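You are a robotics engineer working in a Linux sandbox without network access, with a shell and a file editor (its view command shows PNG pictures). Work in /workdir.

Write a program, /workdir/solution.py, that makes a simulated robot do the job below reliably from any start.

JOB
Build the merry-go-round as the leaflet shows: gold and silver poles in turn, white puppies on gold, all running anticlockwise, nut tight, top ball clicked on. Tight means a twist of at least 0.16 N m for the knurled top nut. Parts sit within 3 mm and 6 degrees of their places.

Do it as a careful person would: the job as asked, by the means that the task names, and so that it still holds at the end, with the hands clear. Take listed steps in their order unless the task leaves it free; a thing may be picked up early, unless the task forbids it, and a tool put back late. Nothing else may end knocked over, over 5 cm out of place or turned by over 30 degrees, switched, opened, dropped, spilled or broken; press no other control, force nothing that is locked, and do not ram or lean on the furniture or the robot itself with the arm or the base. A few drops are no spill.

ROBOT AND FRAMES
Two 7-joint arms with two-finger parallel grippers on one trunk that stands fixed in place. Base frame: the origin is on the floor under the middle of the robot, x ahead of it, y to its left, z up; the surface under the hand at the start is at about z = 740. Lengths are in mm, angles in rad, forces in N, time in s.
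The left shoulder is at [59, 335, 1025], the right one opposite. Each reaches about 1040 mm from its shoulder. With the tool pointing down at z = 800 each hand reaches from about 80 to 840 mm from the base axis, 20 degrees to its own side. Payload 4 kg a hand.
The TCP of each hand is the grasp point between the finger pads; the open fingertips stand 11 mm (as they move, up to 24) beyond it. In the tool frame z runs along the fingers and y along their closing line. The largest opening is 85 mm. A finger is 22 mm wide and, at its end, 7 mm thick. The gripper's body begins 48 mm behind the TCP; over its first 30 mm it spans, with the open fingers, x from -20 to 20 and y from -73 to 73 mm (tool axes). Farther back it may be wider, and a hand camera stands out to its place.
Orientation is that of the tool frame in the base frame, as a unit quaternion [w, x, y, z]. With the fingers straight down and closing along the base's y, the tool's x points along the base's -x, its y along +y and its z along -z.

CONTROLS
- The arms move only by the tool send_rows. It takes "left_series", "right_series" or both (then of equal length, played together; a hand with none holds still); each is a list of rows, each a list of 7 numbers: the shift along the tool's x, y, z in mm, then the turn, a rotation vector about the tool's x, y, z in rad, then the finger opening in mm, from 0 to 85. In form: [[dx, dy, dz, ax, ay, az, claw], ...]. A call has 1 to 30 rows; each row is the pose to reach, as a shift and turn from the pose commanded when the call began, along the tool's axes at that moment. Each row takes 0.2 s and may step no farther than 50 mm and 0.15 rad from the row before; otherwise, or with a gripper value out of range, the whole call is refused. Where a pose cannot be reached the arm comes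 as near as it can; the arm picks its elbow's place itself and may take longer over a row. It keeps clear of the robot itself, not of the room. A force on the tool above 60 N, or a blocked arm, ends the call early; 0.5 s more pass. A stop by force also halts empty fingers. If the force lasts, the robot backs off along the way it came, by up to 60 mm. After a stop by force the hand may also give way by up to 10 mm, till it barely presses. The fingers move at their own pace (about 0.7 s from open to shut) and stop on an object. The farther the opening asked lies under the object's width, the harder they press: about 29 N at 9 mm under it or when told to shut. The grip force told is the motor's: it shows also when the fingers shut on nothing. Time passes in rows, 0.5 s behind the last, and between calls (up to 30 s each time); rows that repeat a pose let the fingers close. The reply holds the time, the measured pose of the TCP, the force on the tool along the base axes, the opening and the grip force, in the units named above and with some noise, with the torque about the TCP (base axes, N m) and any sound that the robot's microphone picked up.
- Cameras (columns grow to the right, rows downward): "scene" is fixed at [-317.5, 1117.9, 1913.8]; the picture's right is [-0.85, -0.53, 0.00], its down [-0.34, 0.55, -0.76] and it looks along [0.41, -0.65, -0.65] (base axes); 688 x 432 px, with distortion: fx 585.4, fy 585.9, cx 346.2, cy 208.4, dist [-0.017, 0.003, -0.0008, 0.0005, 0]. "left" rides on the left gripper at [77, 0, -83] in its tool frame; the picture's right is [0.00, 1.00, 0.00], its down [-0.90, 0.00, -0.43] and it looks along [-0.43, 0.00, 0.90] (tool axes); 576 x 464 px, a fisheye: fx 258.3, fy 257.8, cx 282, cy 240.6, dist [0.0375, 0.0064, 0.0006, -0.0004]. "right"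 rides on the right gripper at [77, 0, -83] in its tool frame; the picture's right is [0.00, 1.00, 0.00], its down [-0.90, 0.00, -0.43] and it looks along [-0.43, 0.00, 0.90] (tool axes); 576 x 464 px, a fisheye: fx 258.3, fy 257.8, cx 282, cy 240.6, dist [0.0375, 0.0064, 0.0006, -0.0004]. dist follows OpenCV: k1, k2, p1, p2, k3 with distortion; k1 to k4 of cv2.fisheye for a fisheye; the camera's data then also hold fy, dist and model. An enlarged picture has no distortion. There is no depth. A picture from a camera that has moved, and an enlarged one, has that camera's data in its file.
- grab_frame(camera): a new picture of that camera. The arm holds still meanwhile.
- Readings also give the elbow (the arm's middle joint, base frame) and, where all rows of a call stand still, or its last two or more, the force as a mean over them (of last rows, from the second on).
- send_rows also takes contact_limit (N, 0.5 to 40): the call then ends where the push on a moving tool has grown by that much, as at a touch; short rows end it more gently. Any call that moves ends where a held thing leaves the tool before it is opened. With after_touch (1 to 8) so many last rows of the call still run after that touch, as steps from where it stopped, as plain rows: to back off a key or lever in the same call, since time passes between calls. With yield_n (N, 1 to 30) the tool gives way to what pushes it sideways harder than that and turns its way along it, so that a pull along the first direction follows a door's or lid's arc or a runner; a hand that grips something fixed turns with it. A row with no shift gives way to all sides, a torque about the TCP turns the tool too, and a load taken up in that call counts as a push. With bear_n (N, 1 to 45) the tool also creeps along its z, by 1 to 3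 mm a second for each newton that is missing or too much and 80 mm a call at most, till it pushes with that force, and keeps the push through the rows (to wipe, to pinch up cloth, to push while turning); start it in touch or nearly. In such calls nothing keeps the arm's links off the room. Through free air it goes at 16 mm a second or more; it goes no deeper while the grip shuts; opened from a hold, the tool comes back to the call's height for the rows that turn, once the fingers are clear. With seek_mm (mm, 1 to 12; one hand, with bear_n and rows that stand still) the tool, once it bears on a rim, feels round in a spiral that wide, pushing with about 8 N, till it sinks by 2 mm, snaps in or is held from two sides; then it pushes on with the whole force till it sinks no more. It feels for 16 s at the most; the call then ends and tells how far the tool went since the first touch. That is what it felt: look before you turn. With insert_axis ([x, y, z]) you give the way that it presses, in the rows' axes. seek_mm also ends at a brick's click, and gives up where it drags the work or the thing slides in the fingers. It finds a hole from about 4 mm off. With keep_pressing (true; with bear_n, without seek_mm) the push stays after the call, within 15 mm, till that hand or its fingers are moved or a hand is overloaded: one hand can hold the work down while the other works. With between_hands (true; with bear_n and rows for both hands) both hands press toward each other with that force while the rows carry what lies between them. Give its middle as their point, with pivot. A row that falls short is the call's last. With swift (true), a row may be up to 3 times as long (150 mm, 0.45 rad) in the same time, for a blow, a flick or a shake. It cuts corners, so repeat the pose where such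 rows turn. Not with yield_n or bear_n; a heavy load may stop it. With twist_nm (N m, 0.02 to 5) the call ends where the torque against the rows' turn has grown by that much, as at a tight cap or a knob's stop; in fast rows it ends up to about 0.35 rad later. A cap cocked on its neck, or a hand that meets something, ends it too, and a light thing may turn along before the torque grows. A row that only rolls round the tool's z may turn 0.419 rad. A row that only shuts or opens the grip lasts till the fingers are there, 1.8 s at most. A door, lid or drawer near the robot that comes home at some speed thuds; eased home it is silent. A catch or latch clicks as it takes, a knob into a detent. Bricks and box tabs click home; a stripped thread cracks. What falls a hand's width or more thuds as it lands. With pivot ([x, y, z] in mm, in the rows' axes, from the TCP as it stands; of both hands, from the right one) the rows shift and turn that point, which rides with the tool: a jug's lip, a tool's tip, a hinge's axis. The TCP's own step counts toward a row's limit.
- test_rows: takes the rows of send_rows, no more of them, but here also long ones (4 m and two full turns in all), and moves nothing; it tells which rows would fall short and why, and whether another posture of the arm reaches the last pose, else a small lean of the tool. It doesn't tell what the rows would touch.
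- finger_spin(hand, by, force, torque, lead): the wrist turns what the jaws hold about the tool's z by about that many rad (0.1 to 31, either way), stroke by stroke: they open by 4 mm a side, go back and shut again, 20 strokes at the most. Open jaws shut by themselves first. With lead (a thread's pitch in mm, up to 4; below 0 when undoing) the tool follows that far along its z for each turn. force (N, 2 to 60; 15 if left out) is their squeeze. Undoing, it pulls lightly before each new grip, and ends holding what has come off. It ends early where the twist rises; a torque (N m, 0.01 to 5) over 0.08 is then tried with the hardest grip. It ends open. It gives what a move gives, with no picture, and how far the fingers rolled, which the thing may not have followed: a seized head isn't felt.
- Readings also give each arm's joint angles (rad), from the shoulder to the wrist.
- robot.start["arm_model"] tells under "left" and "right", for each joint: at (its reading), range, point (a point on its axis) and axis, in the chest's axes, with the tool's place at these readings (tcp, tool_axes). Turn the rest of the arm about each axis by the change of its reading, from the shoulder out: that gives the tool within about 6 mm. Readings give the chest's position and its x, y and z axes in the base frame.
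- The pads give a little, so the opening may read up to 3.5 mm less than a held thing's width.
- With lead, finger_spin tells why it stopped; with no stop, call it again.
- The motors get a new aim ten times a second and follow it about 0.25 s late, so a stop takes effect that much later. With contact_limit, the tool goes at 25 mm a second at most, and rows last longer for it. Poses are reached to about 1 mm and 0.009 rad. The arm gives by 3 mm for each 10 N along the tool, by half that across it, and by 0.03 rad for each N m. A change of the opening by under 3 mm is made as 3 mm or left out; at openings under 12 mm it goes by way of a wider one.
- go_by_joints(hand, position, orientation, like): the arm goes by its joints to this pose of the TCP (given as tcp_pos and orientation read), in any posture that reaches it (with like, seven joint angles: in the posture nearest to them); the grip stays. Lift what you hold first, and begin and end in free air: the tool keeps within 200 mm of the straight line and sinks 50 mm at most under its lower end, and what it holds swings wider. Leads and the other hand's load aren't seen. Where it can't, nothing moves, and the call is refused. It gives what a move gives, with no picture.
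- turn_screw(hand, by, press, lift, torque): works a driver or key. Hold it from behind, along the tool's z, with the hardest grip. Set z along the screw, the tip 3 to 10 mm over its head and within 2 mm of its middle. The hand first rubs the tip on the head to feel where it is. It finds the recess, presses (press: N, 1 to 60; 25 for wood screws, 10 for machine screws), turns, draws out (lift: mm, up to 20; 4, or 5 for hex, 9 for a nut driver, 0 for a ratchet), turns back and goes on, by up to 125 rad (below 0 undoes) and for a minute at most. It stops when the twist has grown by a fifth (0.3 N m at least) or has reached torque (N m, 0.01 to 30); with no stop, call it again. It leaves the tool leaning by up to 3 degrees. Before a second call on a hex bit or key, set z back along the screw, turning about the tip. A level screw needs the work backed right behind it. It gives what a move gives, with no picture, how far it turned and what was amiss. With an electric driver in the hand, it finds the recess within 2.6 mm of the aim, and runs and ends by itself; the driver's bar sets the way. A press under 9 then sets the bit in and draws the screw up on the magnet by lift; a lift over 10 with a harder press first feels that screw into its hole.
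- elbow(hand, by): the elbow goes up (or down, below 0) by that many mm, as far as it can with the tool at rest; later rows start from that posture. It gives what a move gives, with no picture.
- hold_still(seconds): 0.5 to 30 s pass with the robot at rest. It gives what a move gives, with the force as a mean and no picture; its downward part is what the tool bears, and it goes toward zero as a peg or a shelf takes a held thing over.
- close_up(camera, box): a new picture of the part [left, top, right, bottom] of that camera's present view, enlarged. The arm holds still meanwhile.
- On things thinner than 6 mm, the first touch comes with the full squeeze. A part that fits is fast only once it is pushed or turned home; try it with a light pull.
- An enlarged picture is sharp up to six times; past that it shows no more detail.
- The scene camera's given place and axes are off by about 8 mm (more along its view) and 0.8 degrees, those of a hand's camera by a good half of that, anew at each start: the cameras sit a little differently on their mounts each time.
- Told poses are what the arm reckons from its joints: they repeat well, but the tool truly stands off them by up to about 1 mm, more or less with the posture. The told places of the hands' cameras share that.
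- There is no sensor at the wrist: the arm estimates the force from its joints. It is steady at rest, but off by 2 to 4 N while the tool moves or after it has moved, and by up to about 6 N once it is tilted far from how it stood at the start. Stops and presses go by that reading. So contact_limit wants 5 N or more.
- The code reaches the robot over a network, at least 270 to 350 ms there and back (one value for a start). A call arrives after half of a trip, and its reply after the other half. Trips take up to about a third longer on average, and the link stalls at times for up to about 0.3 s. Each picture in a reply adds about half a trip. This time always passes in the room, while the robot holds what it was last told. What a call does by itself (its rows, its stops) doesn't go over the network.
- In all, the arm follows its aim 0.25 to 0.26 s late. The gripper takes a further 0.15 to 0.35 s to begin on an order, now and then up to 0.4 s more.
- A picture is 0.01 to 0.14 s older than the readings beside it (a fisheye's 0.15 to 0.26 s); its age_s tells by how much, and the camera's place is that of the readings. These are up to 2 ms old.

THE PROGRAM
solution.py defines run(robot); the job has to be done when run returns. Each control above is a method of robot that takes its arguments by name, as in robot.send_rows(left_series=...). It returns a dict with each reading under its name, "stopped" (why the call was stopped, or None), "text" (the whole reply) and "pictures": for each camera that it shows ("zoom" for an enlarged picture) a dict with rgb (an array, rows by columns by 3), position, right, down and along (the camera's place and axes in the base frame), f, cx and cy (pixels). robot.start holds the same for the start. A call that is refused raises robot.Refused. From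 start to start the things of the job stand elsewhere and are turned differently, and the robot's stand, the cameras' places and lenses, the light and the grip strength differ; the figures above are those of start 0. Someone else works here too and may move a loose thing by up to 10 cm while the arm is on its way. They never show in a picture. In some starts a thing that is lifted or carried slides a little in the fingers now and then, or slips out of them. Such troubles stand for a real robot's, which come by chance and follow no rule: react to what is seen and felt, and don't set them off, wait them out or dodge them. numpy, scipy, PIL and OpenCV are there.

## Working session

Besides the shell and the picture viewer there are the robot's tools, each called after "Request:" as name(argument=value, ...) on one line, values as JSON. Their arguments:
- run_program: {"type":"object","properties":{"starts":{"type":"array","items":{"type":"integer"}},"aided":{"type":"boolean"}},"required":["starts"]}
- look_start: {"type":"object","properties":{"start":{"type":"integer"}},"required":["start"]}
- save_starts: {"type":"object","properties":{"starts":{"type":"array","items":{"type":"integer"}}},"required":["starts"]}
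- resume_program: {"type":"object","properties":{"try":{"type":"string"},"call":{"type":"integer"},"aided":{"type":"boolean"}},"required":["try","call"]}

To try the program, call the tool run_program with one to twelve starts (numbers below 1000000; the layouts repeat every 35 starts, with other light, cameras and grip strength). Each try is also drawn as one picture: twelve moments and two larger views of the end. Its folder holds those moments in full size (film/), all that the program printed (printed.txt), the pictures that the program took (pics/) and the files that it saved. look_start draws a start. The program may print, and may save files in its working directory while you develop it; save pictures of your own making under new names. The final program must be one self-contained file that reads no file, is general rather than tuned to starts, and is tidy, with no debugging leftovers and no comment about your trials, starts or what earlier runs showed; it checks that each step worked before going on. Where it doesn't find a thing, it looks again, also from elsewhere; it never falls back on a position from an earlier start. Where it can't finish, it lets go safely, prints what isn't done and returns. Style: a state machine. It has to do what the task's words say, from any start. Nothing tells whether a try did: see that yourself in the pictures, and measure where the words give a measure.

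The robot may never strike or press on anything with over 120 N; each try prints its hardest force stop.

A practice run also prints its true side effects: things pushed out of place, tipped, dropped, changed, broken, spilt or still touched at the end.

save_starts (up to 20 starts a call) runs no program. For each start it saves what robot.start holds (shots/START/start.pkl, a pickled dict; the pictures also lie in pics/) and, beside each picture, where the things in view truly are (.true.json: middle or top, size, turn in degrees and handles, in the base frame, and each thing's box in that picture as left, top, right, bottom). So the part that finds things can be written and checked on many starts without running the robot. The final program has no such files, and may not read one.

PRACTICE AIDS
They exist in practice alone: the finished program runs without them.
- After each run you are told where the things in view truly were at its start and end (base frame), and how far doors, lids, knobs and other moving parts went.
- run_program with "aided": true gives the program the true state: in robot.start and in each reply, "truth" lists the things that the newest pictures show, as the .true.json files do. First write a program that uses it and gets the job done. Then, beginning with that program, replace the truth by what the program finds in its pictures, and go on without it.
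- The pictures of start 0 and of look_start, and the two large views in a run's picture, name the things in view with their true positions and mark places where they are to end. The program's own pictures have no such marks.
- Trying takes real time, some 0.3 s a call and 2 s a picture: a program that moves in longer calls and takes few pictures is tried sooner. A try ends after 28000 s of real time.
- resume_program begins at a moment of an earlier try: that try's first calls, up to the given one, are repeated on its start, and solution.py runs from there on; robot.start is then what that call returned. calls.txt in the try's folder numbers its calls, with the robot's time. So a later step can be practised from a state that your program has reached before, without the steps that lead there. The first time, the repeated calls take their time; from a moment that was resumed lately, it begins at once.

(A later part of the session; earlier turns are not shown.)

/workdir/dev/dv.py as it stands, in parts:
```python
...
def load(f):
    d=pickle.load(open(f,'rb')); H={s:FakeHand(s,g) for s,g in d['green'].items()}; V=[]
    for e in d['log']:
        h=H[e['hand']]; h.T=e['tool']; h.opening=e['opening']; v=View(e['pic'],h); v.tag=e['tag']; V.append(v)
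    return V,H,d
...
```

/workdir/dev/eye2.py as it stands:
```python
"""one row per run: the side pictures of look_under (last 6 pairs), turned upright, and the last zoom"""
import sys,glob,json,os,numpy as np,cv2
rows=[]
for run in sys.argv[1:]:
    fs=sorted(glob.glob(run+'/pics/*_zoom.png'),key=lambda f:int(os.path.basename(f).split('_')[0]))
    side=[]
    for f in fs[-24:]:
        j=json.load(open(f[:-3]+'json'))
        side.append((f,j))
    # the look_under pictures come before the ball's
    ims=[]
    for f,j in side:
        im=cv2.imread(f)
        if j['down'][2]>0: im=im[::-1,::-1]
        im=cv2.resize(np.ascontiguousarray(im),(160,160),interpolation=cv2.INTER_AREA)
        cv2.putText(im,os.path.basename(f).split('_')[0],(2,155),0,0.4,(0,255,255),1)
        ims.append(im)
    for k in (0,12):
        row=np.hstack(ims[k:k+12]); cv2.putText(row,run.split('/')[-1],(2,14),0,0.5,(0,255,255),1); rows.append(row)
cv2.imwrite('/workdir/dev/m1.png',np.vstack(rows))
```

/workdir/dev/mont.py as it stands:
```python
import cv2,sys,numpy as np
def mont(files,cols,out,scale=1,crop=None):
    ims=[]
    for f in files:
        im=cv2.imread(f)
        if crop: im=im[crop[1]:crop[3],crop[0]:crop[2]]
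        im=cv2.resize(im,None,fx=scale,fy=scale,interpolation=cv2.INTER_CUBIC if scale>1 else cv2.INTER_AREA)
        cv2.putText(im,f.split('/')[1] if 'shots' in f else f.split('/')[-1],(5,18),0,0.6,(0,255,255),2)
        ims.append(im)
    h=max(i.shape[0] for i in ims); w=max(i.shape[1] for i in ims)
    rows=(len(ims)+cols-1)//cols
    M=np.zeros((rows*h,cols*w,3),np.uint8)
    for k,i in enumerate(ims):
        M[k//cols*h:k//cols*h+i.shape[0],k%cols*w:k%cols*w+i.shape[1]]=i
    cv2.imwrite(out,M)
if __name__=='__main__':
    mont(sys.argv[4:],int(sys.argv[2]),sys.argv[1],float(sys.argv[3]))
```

Request:
run_program(starts=[122,123,124,125,126,127])

```text
start 122: the program ran to its end; ended at 3119 s after 1322 calls; force stops 0; side effects: none; picture: runs/048_start122/film.png
truly, at the start (base frame, mm): round red base middle [591.0, -54.0, 847.0], turned -3.0 degrees; white bearing ring middle [419.0, -304.0, 762.0], turned -90.0 degrees; teal turntable middle [593.0, 210.0, 772.0], turned -90.0 degrees; gold pole middle [473.0, -195.0, 806.0], turned -90.0 degrees; white wooden puppy middle [467.0, 287.0, 777.0], turned -90.0 degrees; silver pole middle [473.0, -233.0, 806.0], turned -90.0 degrees; brown wooden puppy middle [467.0, 209.0, 777.0], turned -90.0 degrees; gold pole middle [473.0, -309.0, 806.0], turned -90.0 degrees; white wooden puppy middle [467.0, 131.0, 777.0], turned -90.0 degrees; silver pole middle [473.0, -271.0, 806.0], turned -90.0 degrees; brown wooden puppy middle [415.0, 287.0, 777.0], turned -90.0 degrees; gold pole middle [473.0, -347.0, 806.0], turned -90.0 degrees; white wooden puppy middle [415.0, 209.0, 777.0], turned -90.0 degrees; silver pole middle [473.0, -385.0, 806.0], turned -90.0 degrees; brown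 wooden puppy middle [415.0, 131.0, 777.0], turned -90.0 degrees; striped drum middle [419.0, -202.0, 780.0], turned -90.0 degrees
truly, at the end (base frame, mm): round red base middle [591.0, -54.0, 847.0], turned -3.0 degrees; teal turntable middle [591.0, -54.0, 786.0], turned -92.0 degrees; gold pole middle [645.0, -88.0, 827.0], turned -32.0 degrees; silver pole middle [537.0, -20.0, 827.0], turned -32.0 degrees; brown wooden puppy middle [537.0, -21.0, 817.0], turned -122.0 degrees; gold pole middle [535.0, -84.0, 827.0], turned 28.0 degrees; white wooden puppy middle [535.0, -84.0, 836.0], turned -62.0 degrees; silver pole middle [648.0, -24.0, 827.0], turned -63.0 degrees; brown wooden puppy middle [590.0, -118.0, 817.0], turned -3.0 degrees; gold pole middle [593.0, 10.0, 827.0], turned 87.0 degrees; white wooden puppy middle [646.0, -88.0, 836.0], turned 60.0 degrees; silver pole middle [589.0, -118.0, 827.0], turned -179.0 degrees; brown wooden puppy middle [648.0, -24.0, 817.0], turned 117.0 degrees; striped drum middle [591.0, -54.0, 822.0], turned 68.0 degrees; yellow column middle [591.0, -54.0, 860.0], turned 68.0 degrees; striped canopy middle [591.0, -54.0, 892.0], turned -104.0 degrees
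grasp: the drum slipped out of the fingers
insert: the white puppy sticks
insert: the white puppy sticks
check: the white puppy is not in its place
inspect: the white puppy is not where it was
grasp: the fingers closed to 38.8 mm on the white puppy
grasp: the fingers closed to 38.8 mm on the white puppy
grasp: the fingers closed to 38.8 mm on the white puppy
grasp: the white puppy slipped out of the fingers
grasp: the fingers closed to 38.8 mm on the white puppy
aim: the left arm has no free way
a brown puppy could not be looked at again: there is no clear view

start 123: the program ran to its end; ended at 1924 s after 919 calls; force stops 0; side effects: none; picture: runs/048_start123/film.png
truly, at the start (base frame, mm): round red base middle [595.0, 58.0, 847.0], turned -84.0 degrees; white bearing ring middle [419.0, -204.0, 762.0], turned -90.0 degrees; teal turntable middle [593.0, 310.0, 772.0], turned -90.0 degrees; gold pole middle [473.0, -95.0, 806.0], turned -90.0 degrees; white wooden puppy middle [467.0, 387.0, 777.0], turned -90.0 degrees; silver pole middle [473.0, -133.0, 806.0], turned -90.0 degrees; brown wooden puppy middle [467.0, 309.0, 777.0], turned -90.0 degrees; gold pole middle [473.0, -209.0, 806.0], turned -90.0 degrees; white wooden puppy middle [467.0, 231.0, 777.0], turned -90.0 degrees; silver pole middle [473.0, -171.0, 806.0], turned -90.0 degrees; brown wooden puppy middle [415.0, 387.0, 777.0], turned -90.0 degrees; gold pole middle [473.0, -247.0, 806.0], turned -90.0 degrees; white wooden puppy middle [415.0, 309.0, 777.0], turned -90.0 degrees; silver pole middle [473.0, -285.0, 806.0], turned -90.0 degrees; brown wooden puppy middle [415.0, 231.0, 777.0], turned -90.0 degrees; striped drum middle [444.0, -18.0, 763.0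], turned 169.0 degrees
truly, at the end (base frame, mm): round red base middle [595.0, 58.0, 847.0], turned -84.0 degrees; teal turntable middle [596.0, 59.0, 786.0], turned -110.0 degrees; gold pole middle [659.0, 69.0, 827.0], turned -80.0 degrees; silver pole middle [637.0, 10.0, 827.0], turned -140.0 degrees; brown wooden puppy middle [637.0, 10.0, 817.0], turned 40.0 degrees; gold pole middle [574.0, -1.0, 827.0], turned -21.0 degrees; white wooden puppy middle [574.0, -1.0, 836.0], turned -20.0 degrees; silver pole middle [533.0, 48.0, 827.0], turned -80.0 degrees; white wooden puppy middle [554.0, 107.0, 836.0], turned -140.0 degrees; brown wooden puppy middle [533.0, 47.0, 817.0], turned -80.0 degrees; striped drum middle [596.0, 58.0, 822.0], turned -9.0 degrees; striped canopy middle [595.0, 58.0, 892.0], turned -112.0 degrees; teal bead middle [596.0, 58.0, 924.0], turned -78.0 degrees; knurled top nut middle [595.0, 58.0, 939.0], turned -62.0 degrees; red top ball middle [595.0, 58.0, 961.0], turned -78.0 degrees; puppy holder middle [535.0, 310.0, 755.0], turned -90.0 degrees
grasp: the nut does not lie as it was measured
inspect: the nut is not where it was

start 124: the program ran to its end; ended at 3895 s after 1493 calls; force stops 0; side effects: none; picture: runs/048_start124/film.png
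truly, at the start (base frame, mm): round red base middle [543.0, -89.0, 847.0], turned -101.0 degrees; white bearing ring middle [369.0, -354.0, 762.0], turned -90.0 degrees; teal turntable middle [543.0, 160.0, 772.0], turned -90.0 degrees; gold pole middle [423.0, -245.0, 806.0], turned -90.0 degrees; white wooden puppy middle [417.0, 237.0, 777.0], turned -90.0 degrees; silver pole middle [423.0, -283.0, 806.0], turned -90.0 degrees; brown wooden puppy middle [417.0, 159.0, 777.0], turned -90.0 degrees; gold pole middle [423.0, -359.0, 806.0], turned -90.0 degrees; white wooden puppy middle [417.0, 81.0, 777.0], turned -90.0 degrees; silver pole middle [423.0, -321.0, 806.0], turned -90.0 degrees; brown wooden puppy middle [365.0, 237.0, 777.0], turned -90.0 degrees; gold pole middle [423.0, -397.0, 806.0], turned -90.0 degrees; white wooden puppy middle [365.0, 159.0, 777.0], turned -90.0 degrees; silver pole middle [423.0, -435.0, 806.0], turned -90.0 degrees; brown wooden puppy middle [365.0, 81.0, 777.0], turned -90.0 degrees; striped drum middle [374.0, -175.0, 763.0], turned 173.0 degrees
truly, at the end (base frame, mm): round red base middle [542.0, -89.0, 847.0], turned -101.0 degrees; teal turntable middle [542.0, -90.0, 786.0], turned -93.0 degrees; white wooden puppy middle [596.0, -123.0, 836.0], turned 57.0 degrees; silver pole middle [539.0, -154.0, 827.0], turned 177.0 degrees; brown wooden puppy middle [488.0, -56.0, 817.0], turned -123.0 degrees; gold pole middle [485.0, -119.0, 827.0], turned 27.0 degrees; white wooden puppy middle [485.0, -120.0, 836.0], turned -63.0 degrees; brown wooden puppy middle [540.0, -154.0, 817.0], turned -3.0 degrees; gold pole middle [596.0, -124.0, 827.0], turned -34.0 degrees; striped drum middle [542.0, -89.0, 822.0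], turned -87.0 degrees; striped canopy middle [542.0, -89.0, 892.0], turned 132.0 degrees; teal bead middle [542.0, -89.0, 924.0], turned -70.0 degrees; knurled top nut middle [542.0, -89.0, 939.0], turned -6.0 degrees; red top ball middle [542.0, -89.0, 961.0], turned 54.0 degrees; canopy holder middle [485.0, -340.0, 760.0], turned -90.0 degrees
insert: the turntable slipped out of the fingers
grasp: the silver pole slipped out of the fingers

start 125: the program ran to its end; ended at 1975 s after 887 calls; force stops 0; side effects: none; picture: runs/048_start125/film.png
truly, at the start (base frame, mm): round red base middle [505.0, -55.0, 847.0], turned -89.0 degrees; white bearing ring middle [369.0, -304.0, 762.0], turned -90.0 degrees; teal turntable middle [552.0, 193.0, 772.0], turned -93.0 degrees; gold pole middle [423.0, -195.0, 806.0], turned -90.0 degrees; white wooden puppy middle [430.0, 277.0, 777.0], turned -93.0 degrees; silver pole middle [423.0, -233.0, 806.0], turned -90.0 degrees; brown wooden puppy middle [426.0, 199.0, 777.0], turned -93.0 degrees; gold pole middle [423.0, -309.0, 806.0], turned -90.0 degrees; white wooden puppy middle [422.0, 121.0, 777.0], turned -93.0 degrees; silver pole middle [423.0, -271.0, 806.0], turned -90.0 degrees; brown wooden puppy middle [378.0, 280.0, 777.0], turned -93.0 degrees; gold pole middle [423.0, -347.0, 806.0], turned -90.0 degrees; white wooden puppy middle [374.0, 202.0, 777.0], turned -93.0 degrees; silver pole middle [423.0, -385.0, 806.0], turned -90.0 degrees; brown wooden puppy middle [370.0, 124.0, 777.0], turned -93.0 degrees; striped drum middle [348.0, -122.0, 763.0], turned 180.0 degrees
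truly, at the end (base frame, mm): round red base middle [505.0, -55.0, 847.0], turned -89.0 degrees; teal turntable middle [505.0, -54.0, 786.0], turned -110.0 degrees; silver pole middle [527.0, 6.0, 827.0], turned -21.0 degrees; brown wooden puppy middle [546.0, -103.0, 817.0], turned 40.0 degrees; gold pole middle [483.0, -114.0, 827.0], turned -110.0 degrees; white wooden puppy middle [568.0, -43.0, 836.0], turned 100.0 degrees; silver pole middle [546.0, -104.0, 827.0], turned -50.0 degrees; brown wooden puppy middle [442.0, -66.0, 817.0], turned -80.0 degrees; gold pole middle [568.0, -44.0, 827.0], turned 10.0 degrees; white wooden puppy middle [484.0, -114.0, 836.0], turned -20.0 degrees; silver pole middle [442.0, -65.0, 827.0], turned 100.0 degrees; brown wooden puppy middle [527.0, 6.0, 817.0], turned 159.0 degrees; striped drum middle [505.0, -55.0, 822.0], turned -104.0 degrees; yellow column middle [505.0, -55.0, 860.0], turned 69.0 degrees; striped canopy middle [505.0, -55.0, 892.0], turned -97.0 degrees; teal bead middle [505.0, -55.0, 924.0], turned -68.0 degrees

start 126: the program ran to its end; ended at 2505 s after 1094 calls; force stops 0; side effects: none; picture: runs/048_start126/film.png
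truly, at the start (base frame, mm): round red base middle [451.0, 7.0, 847.0], turned -90.0 degrees; white bearing ring middle [269.0, -254.0, 762.0], turned -90.0 degrees; teal turntable middle [455.0, 254.0, 772.0], turned -87.0 degrees; gold pole middle [323.0, -145.0, 806.0], turned -90.0 degrees; white wooden puppy middle [325.0, 325.0, 777.0], turned -87.0 degrees; silver pole middle [323.0, -183.0, 806.0], turned -90.0 degrees; brown wooden puppy middle [329.0, 247.0, 777.0], turned -87.0 degrees; gold pole middle [323.0, -259.0, 806.0], turned -90.0 degrees; white wooden puppy middle [333.0, 169.0, 777.0], turned -87.0 degrees; silver pole middle [323.0, -221.0, 806.0], turned -90.0 degrees; brown wooden puppy middle [273.0, 322.0, 777.0], turned -87.0 degrees; gold pole middle [323.0, -297.0, 806.0], turned -90.0 degrees; white wooden puppy middle [277.0, 245.0, 777.0], turned -87.0 degrees; silver pole middle [323.0, -335.0, 806.0], turned -90.0 degrees; brown wooden puppy middle [281.0, 167.0, 777.0], turned -87.0 degrees; striped drum middle [269.0, -152.0, 780.0], turned -90.0 degrees
truly, at the end (base frame, mm): round red base middle [451.0, 7.0, 847.0], turned -90.0 degrees; teal turntable middle [451.0, 6.0, 786.0], turned -85.0 degrees; gold pole middle [398.0, -30.0, 827.0], turned -146.0 degrees; white wooden puppy middle [444.0, 70.0, 836.0], turned -175.0 degrees; silver pole middle [456.0, -58.0, 827.0], turned -175.0 degrees; brown wooden puppy middle [457.0, -58.0, 817.0], turned 5.0 degrees; gold pole middle [445.0, 70.0, 827.0], turned 94.0 degrees; white wooden puppy middle [398.0, -31.0, 836.0], turned -56.0 degrees; silver pole middle [393.0, 34.0, 827.0], turned -25.0 degrees; brown wooden puppy middle [392.0, 33.0, 817.0], turned -115.0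 degrees; gold pole middle [509.0, -21.0, 827.0], turned -115.0 degrees; white wooden puppy middle [509.0, -20.0, 836.0], turned 65.0 degrees; silver pole middle [503.0, 43.0, 827.0], turned -145.0 degrees; brown wooden puppy middle [503.0, 43.0, 817.0], turned 125.0 degrees; striped drum middle [451.0, 6.0, 822.0], turned 93.0 degrees; yellow column middle [451.0, 6.0, 860.0], turned 78.0 degrees
insert: the silver pole slipped out of the fingers
inspect: the silver pole is not where it was
grasp: the silver pole slipped out of the fingers
grasp: the silver pole slipped out of the fingers
grasp: the silver pole slipped out of the fingers
inspect: the silver pole is not where it was
grasp: the brown puppy slipped out of the fingers

start 127: the program ran to its end; ended at 1832 s after 872 calls; force stops 0; side effects: none; picture: runs/048_start127/film.png
truly, at the start (base frame, mm): round red base middle [499.0, -81.0, 847.0], turned -82.0 degrees; white bearing ring middle [369.0, -354.0, 762.0], turned -90.0 degrees; teal turntable middle [543.0, 160.0, 772.0], turned -90.0 degrees; gold pole middle [423.0, -245.0, 806.0], turned -90.0 degrees; white wooden puppy middle [417.0, 237.0, 777.0], turned -90.0 degrees; silver pole middle [423.0, -283.0, 806.0], turned -90.0 degrees; brown wooden puppy middle [417.0, 159.0, 777.0], turned -90.0 degrees; gold pole middle [423.0, -359.0, 806.0], turned -90.0 degrees; white wooden puppy middle [417.0, 81.0, 777.0], turned -90.0 degrees; silver pole middle [423.0, -321.0, 806.0], turned -90.0 degrees; brown wooden puppy middle [365.0, 237.0, 777.0], turned -90.0 degrees; gold pole middle [423.0, -397.0, 806.0], turned -90.0 degrees; white wooden puppy middle [365.0, 159.0, 777.0], turned -90.0 degrees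; silver pole middle [423.0, -435.0, 806.0], turned -90.0 degrees; brown wooden puppy middle [365.0, 81.0, 777.0], turned -90.0 degrees; striped drum middle [369.0, -252.0, 780.0], turned -90.0 degrees
truly, at the end (base frame, mm): round red base middle [499.0, -81.0, 847.0], turned -82.0 degrees; teal turntable middle [499.0, -81.0, 786.0], turned -89.0 degrees; gold pole middle [500.0, -145.0, 827.0], turned -89.0 degrees; white wooden puppy middle [502.0, -146.0, 836.0], turned 1.0 degrees; brown wooden puppy middle [556.0, -111.0, 817.0], turned 61.0 degrees; brown wooden puppy middle [445.0, -115.0, 817.0], turned -59.0 degrees; white wooden puppy middle [443.0, -51.0, 836.0], turned -119.0 degrees; silver pole middle [445.0, -115.0, 827.0], turned -59.0 degrees; striped drum middle [499.0, -81.0, 822.0], turned 92.0 degrees; striped canopy middle [499.0, -81.0, 892.0], turned -62.0 degrees; teal bead middle [499.0, -82.0, 924.0], turned -103.0 degrees; knurled top nut middle [499.0, -81.0, 939.0], turned 55.0 degrees; red top ball middle [499.0, -81.0, 961.0], turned 25.0 degrees; canopy holder middle [485.0, -340.0, 760.0], turned -90.0 degrees
inspect: the top ball is not where it was
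```

```bash
cd /workdir; python3 dev/eye2.py runs/048_start122 runs/048_start123 runs/048_start124; cp dev/m1.png dev/m2.png; python3 dev/eye2.py runs/048_start125 runs/048_start126 runs/048_start127
```

```text
(no output)
```

View /workdir/dev/m2.png

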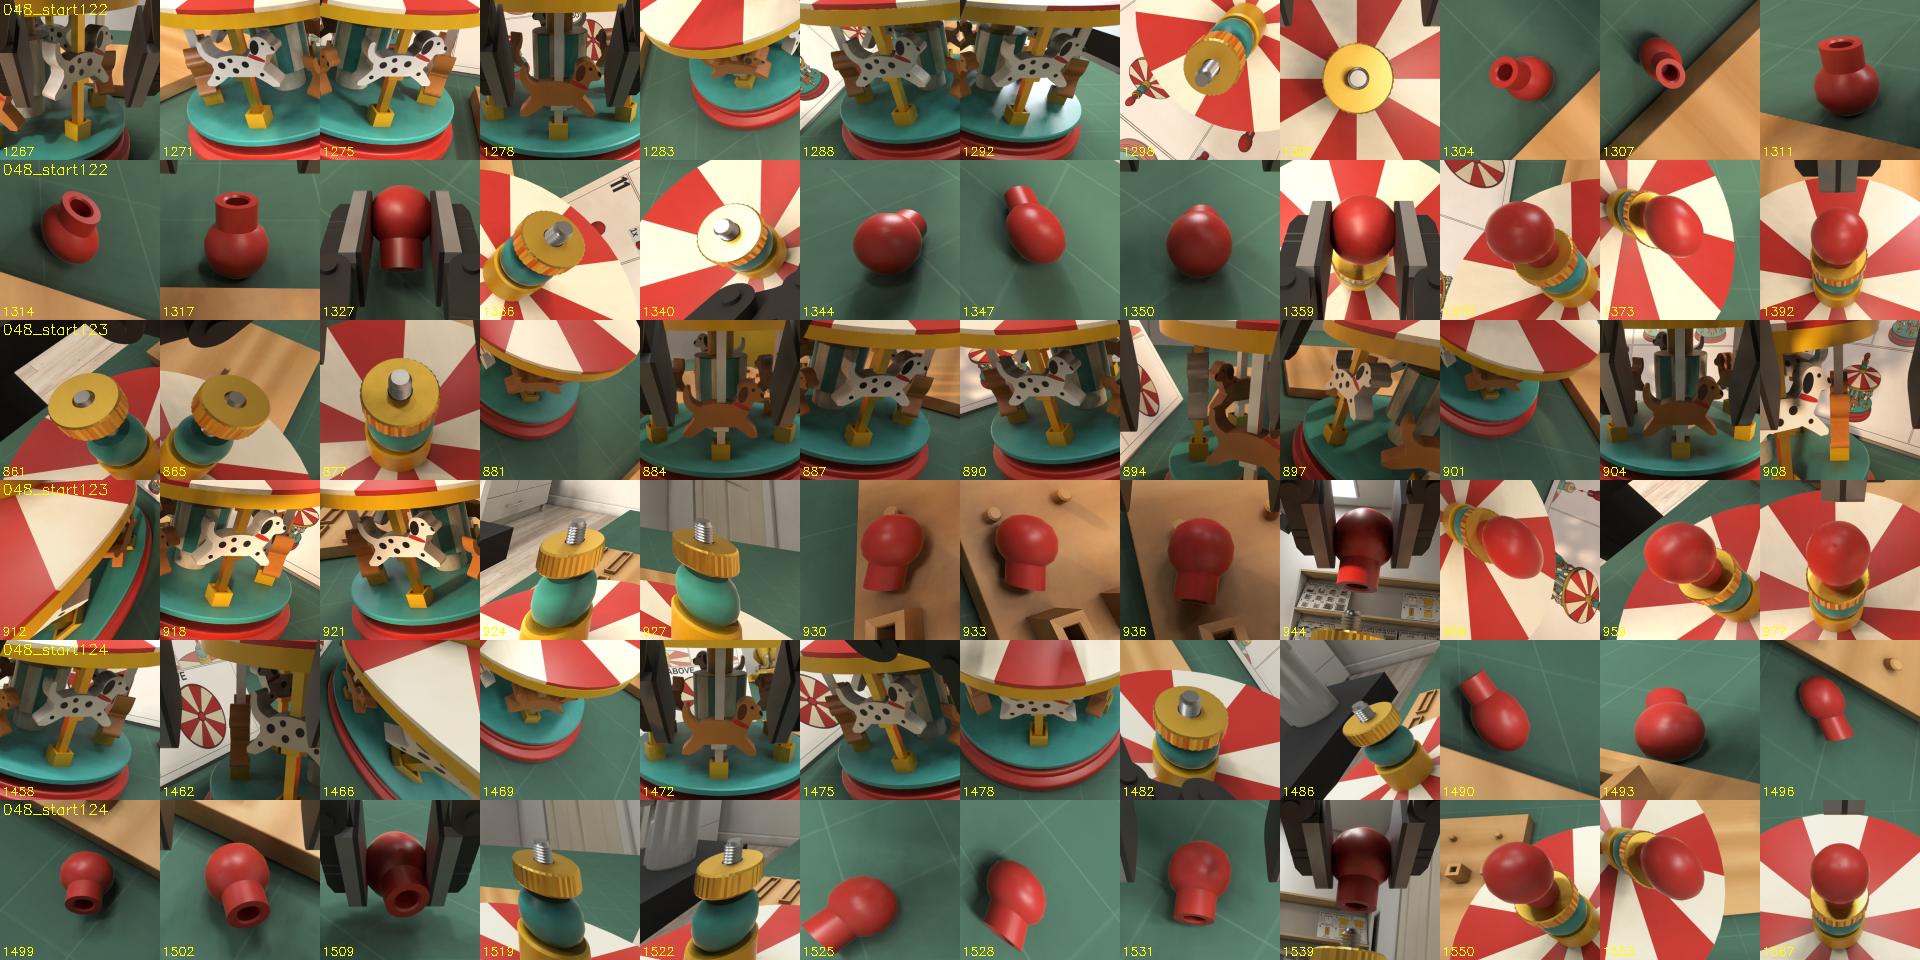

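View /workdir/dev/m1.png

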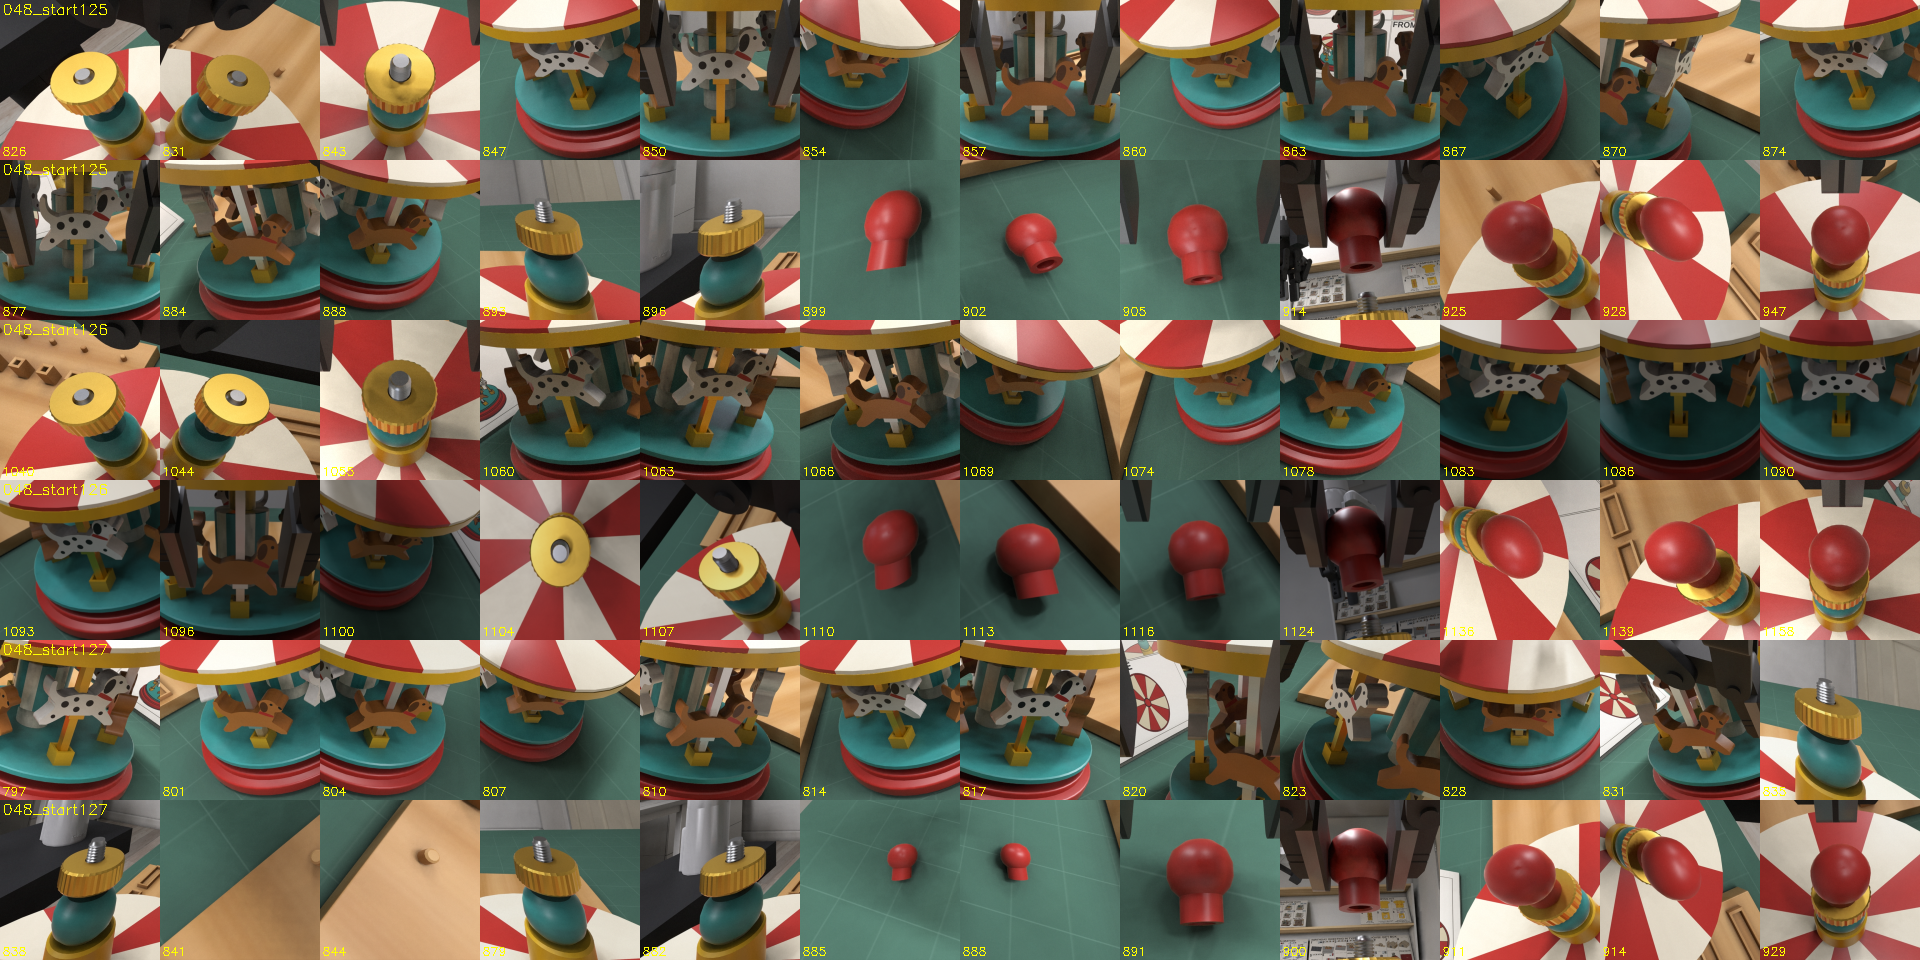

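```bash
cd /workdir; cat > dev/seq.py <<'E'
import sys,glob,os,json,numpy as np,cv2
run,lo,hi=sys.argv[1],int(sys.argv[2]),int(sys.argv[3]); size=int(sys.argv[4]) if len(sys.argv)>4 else 160
fs=sorted(glob.glob(run+'/pics/*_zoom.png'),key=lambda f:int(os.path.basename(f).split('_')[0]))
ims=[]
for f in fs:
    n=int(os.path.basename(f).split('_')[0])
    if lo<=n<=hi:
        im=cv2.imread(f); j=json.load(open(f[:-3]+'json'))
        if j['down'][2]>0: im=im[::-1,::-1]
        im=cv2.resize(np.ascontiguousarray(im),(size,size),interpolation=cv2.INTER_AREA); cv2.putText(im,str(n),(2,size-5),0,0.45,(0,255,255),1); ims.append(im)
cols=1920//size
while len(ims)%cols: ims.append(0*ims[0])
cv2.imwrite('/workdir/dev/m1.png',np.vstack([np.hstack(ims[k:k+cols]) for k in range(0,len(ims),cols)]))
E
python3 dev/seq.py runs/048_start122 480 900 128
```

```text
(no output)
```

View /workdir/dev/m1.png

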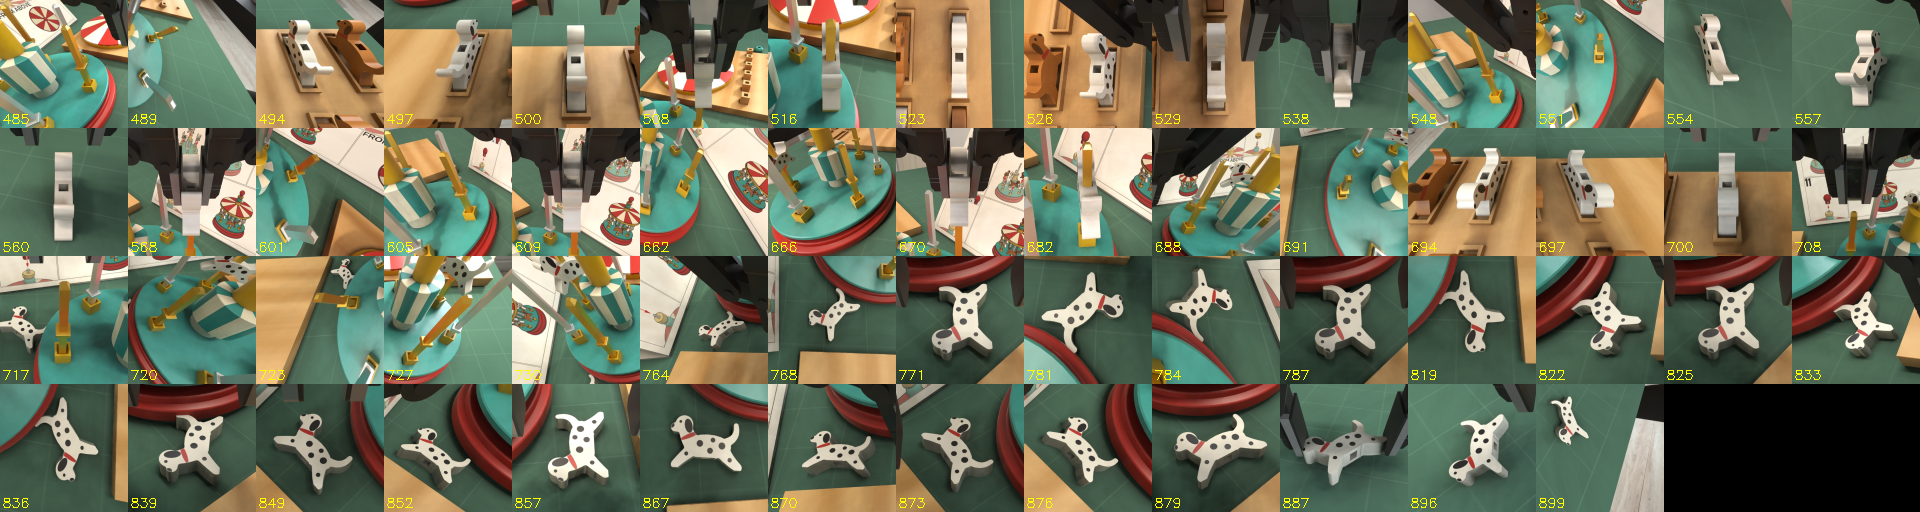

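```bash
cd /workdir; R=runs/048_start122/pics; python3 dev/mont.py dev/m1.png 4 0.8 $R/700_zoom.png $R/708_zoom.png $R/717_zoom.png $R/508_zoom.png $R/568_zoom.png $R/609_zoom.png $R/670_zoom.png $R/771_zoom.png; ls $R | awk -F_ '$1>=698 && $1<=722' | tr '\n' ' '; python3 - <<'E'
import json
for n in (700,708,717,508,568,609,670,771):
    j=json.load(open(f'/workdir/runs/048_start122/pics/{n}_zoom.json')); print(n,{k:j[k] for k in j if k in('position','along','down','f')})
E
head -c 600 runs/048_start122/calls.txt
```

```text
700_zoom.json 700_zoom.png 708_zoom.json 708_zoom.png 717_zoom.json 717_zoom.png 720_zoom.json 720_zoom.png 700 {'position': [468.2, 183.1, 901.6], 'down': [-0.0042, 0.6987, 0.7154], 'along': [0.0038, 0.7155, -0.6987], 'f': 962.6}
708 {'position': [488.4, 9.6, 965.7], 'down': [0.7022, -0.0285, 0.7114], 'along': [0.7109, -0.0272, -0.7028], 'f': 659.3}
717 {'position': [490.5, 17.0, 970.7], 'down': [0.7259, -0.0385, 0.6867], 'along': [0.6857, -0.0383, -0.7269], 'f': 1005.2}
508 {'position': [493.7, 30.0, 965.6], 'down': [0.1935, -0.6692, 0.7175], 'along': [0.2033, -0.6881, -0.6965], 'f': 676.8}
568 {'position': [564.6, -174.8, 965.3], 'down': [0.4847, 0.5034, 0.7153], 'along': [0.4977, 0.5138, -0.6988], 'f': 806.5}
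609 {'position': [565.8, -183.4, 959.5], 'down': [0.4138, 0.496, 0.7634], 'along': [0.484, 0.5903, -0.646], 'f': 809.7}
670 {'position': [575.1, -191.9, 938.3], 'down': [0.2797, 0.3919, 0.8765], 'along': [0.5034, 0.7174, -0.4814], 'f': 814.7}
771 {'position': [714.9, 120.1, 902.3], 'down': [-0.5968, -0.6749, 0.4339], 'along': [-0.2858, -0.3266, -0.9009], 'f': 1095.9}
1 1.2 s send_rows
2 2.2 s send_rows
3 7.0 s go_by_joints
4 8.4 s send_rows
5 16.5 s go_by_joints
6 18.0 s send_rows
7 18.3 s grab_frame
8 22.1 s go_by_joints
9 23.5 s send_rows
10 23.8 s grab_frame
11 24.3 s test_rows
12 26.8 s send_rows
13 27.1 s grab_frame
14 30.4 s go_by_joints
15 31.9 s send_rows
16 36.1 s go_by_joints
17 37.5 s send_rows
18 37.9 s grab_frame
19 41.6 s go_by_joints
20 43.1 s send_rows
21 43.5 s grab_frame
22 44.0 s test_rows
23 46.5 s send_rows
24 46.8 s grab_frame
25 67.1 s go_by_joints
26 68.5 s send_rows
27 68.9 s close_up
28 69.4 s test_rows
29 71.8 s send_rows
30 72.2
```

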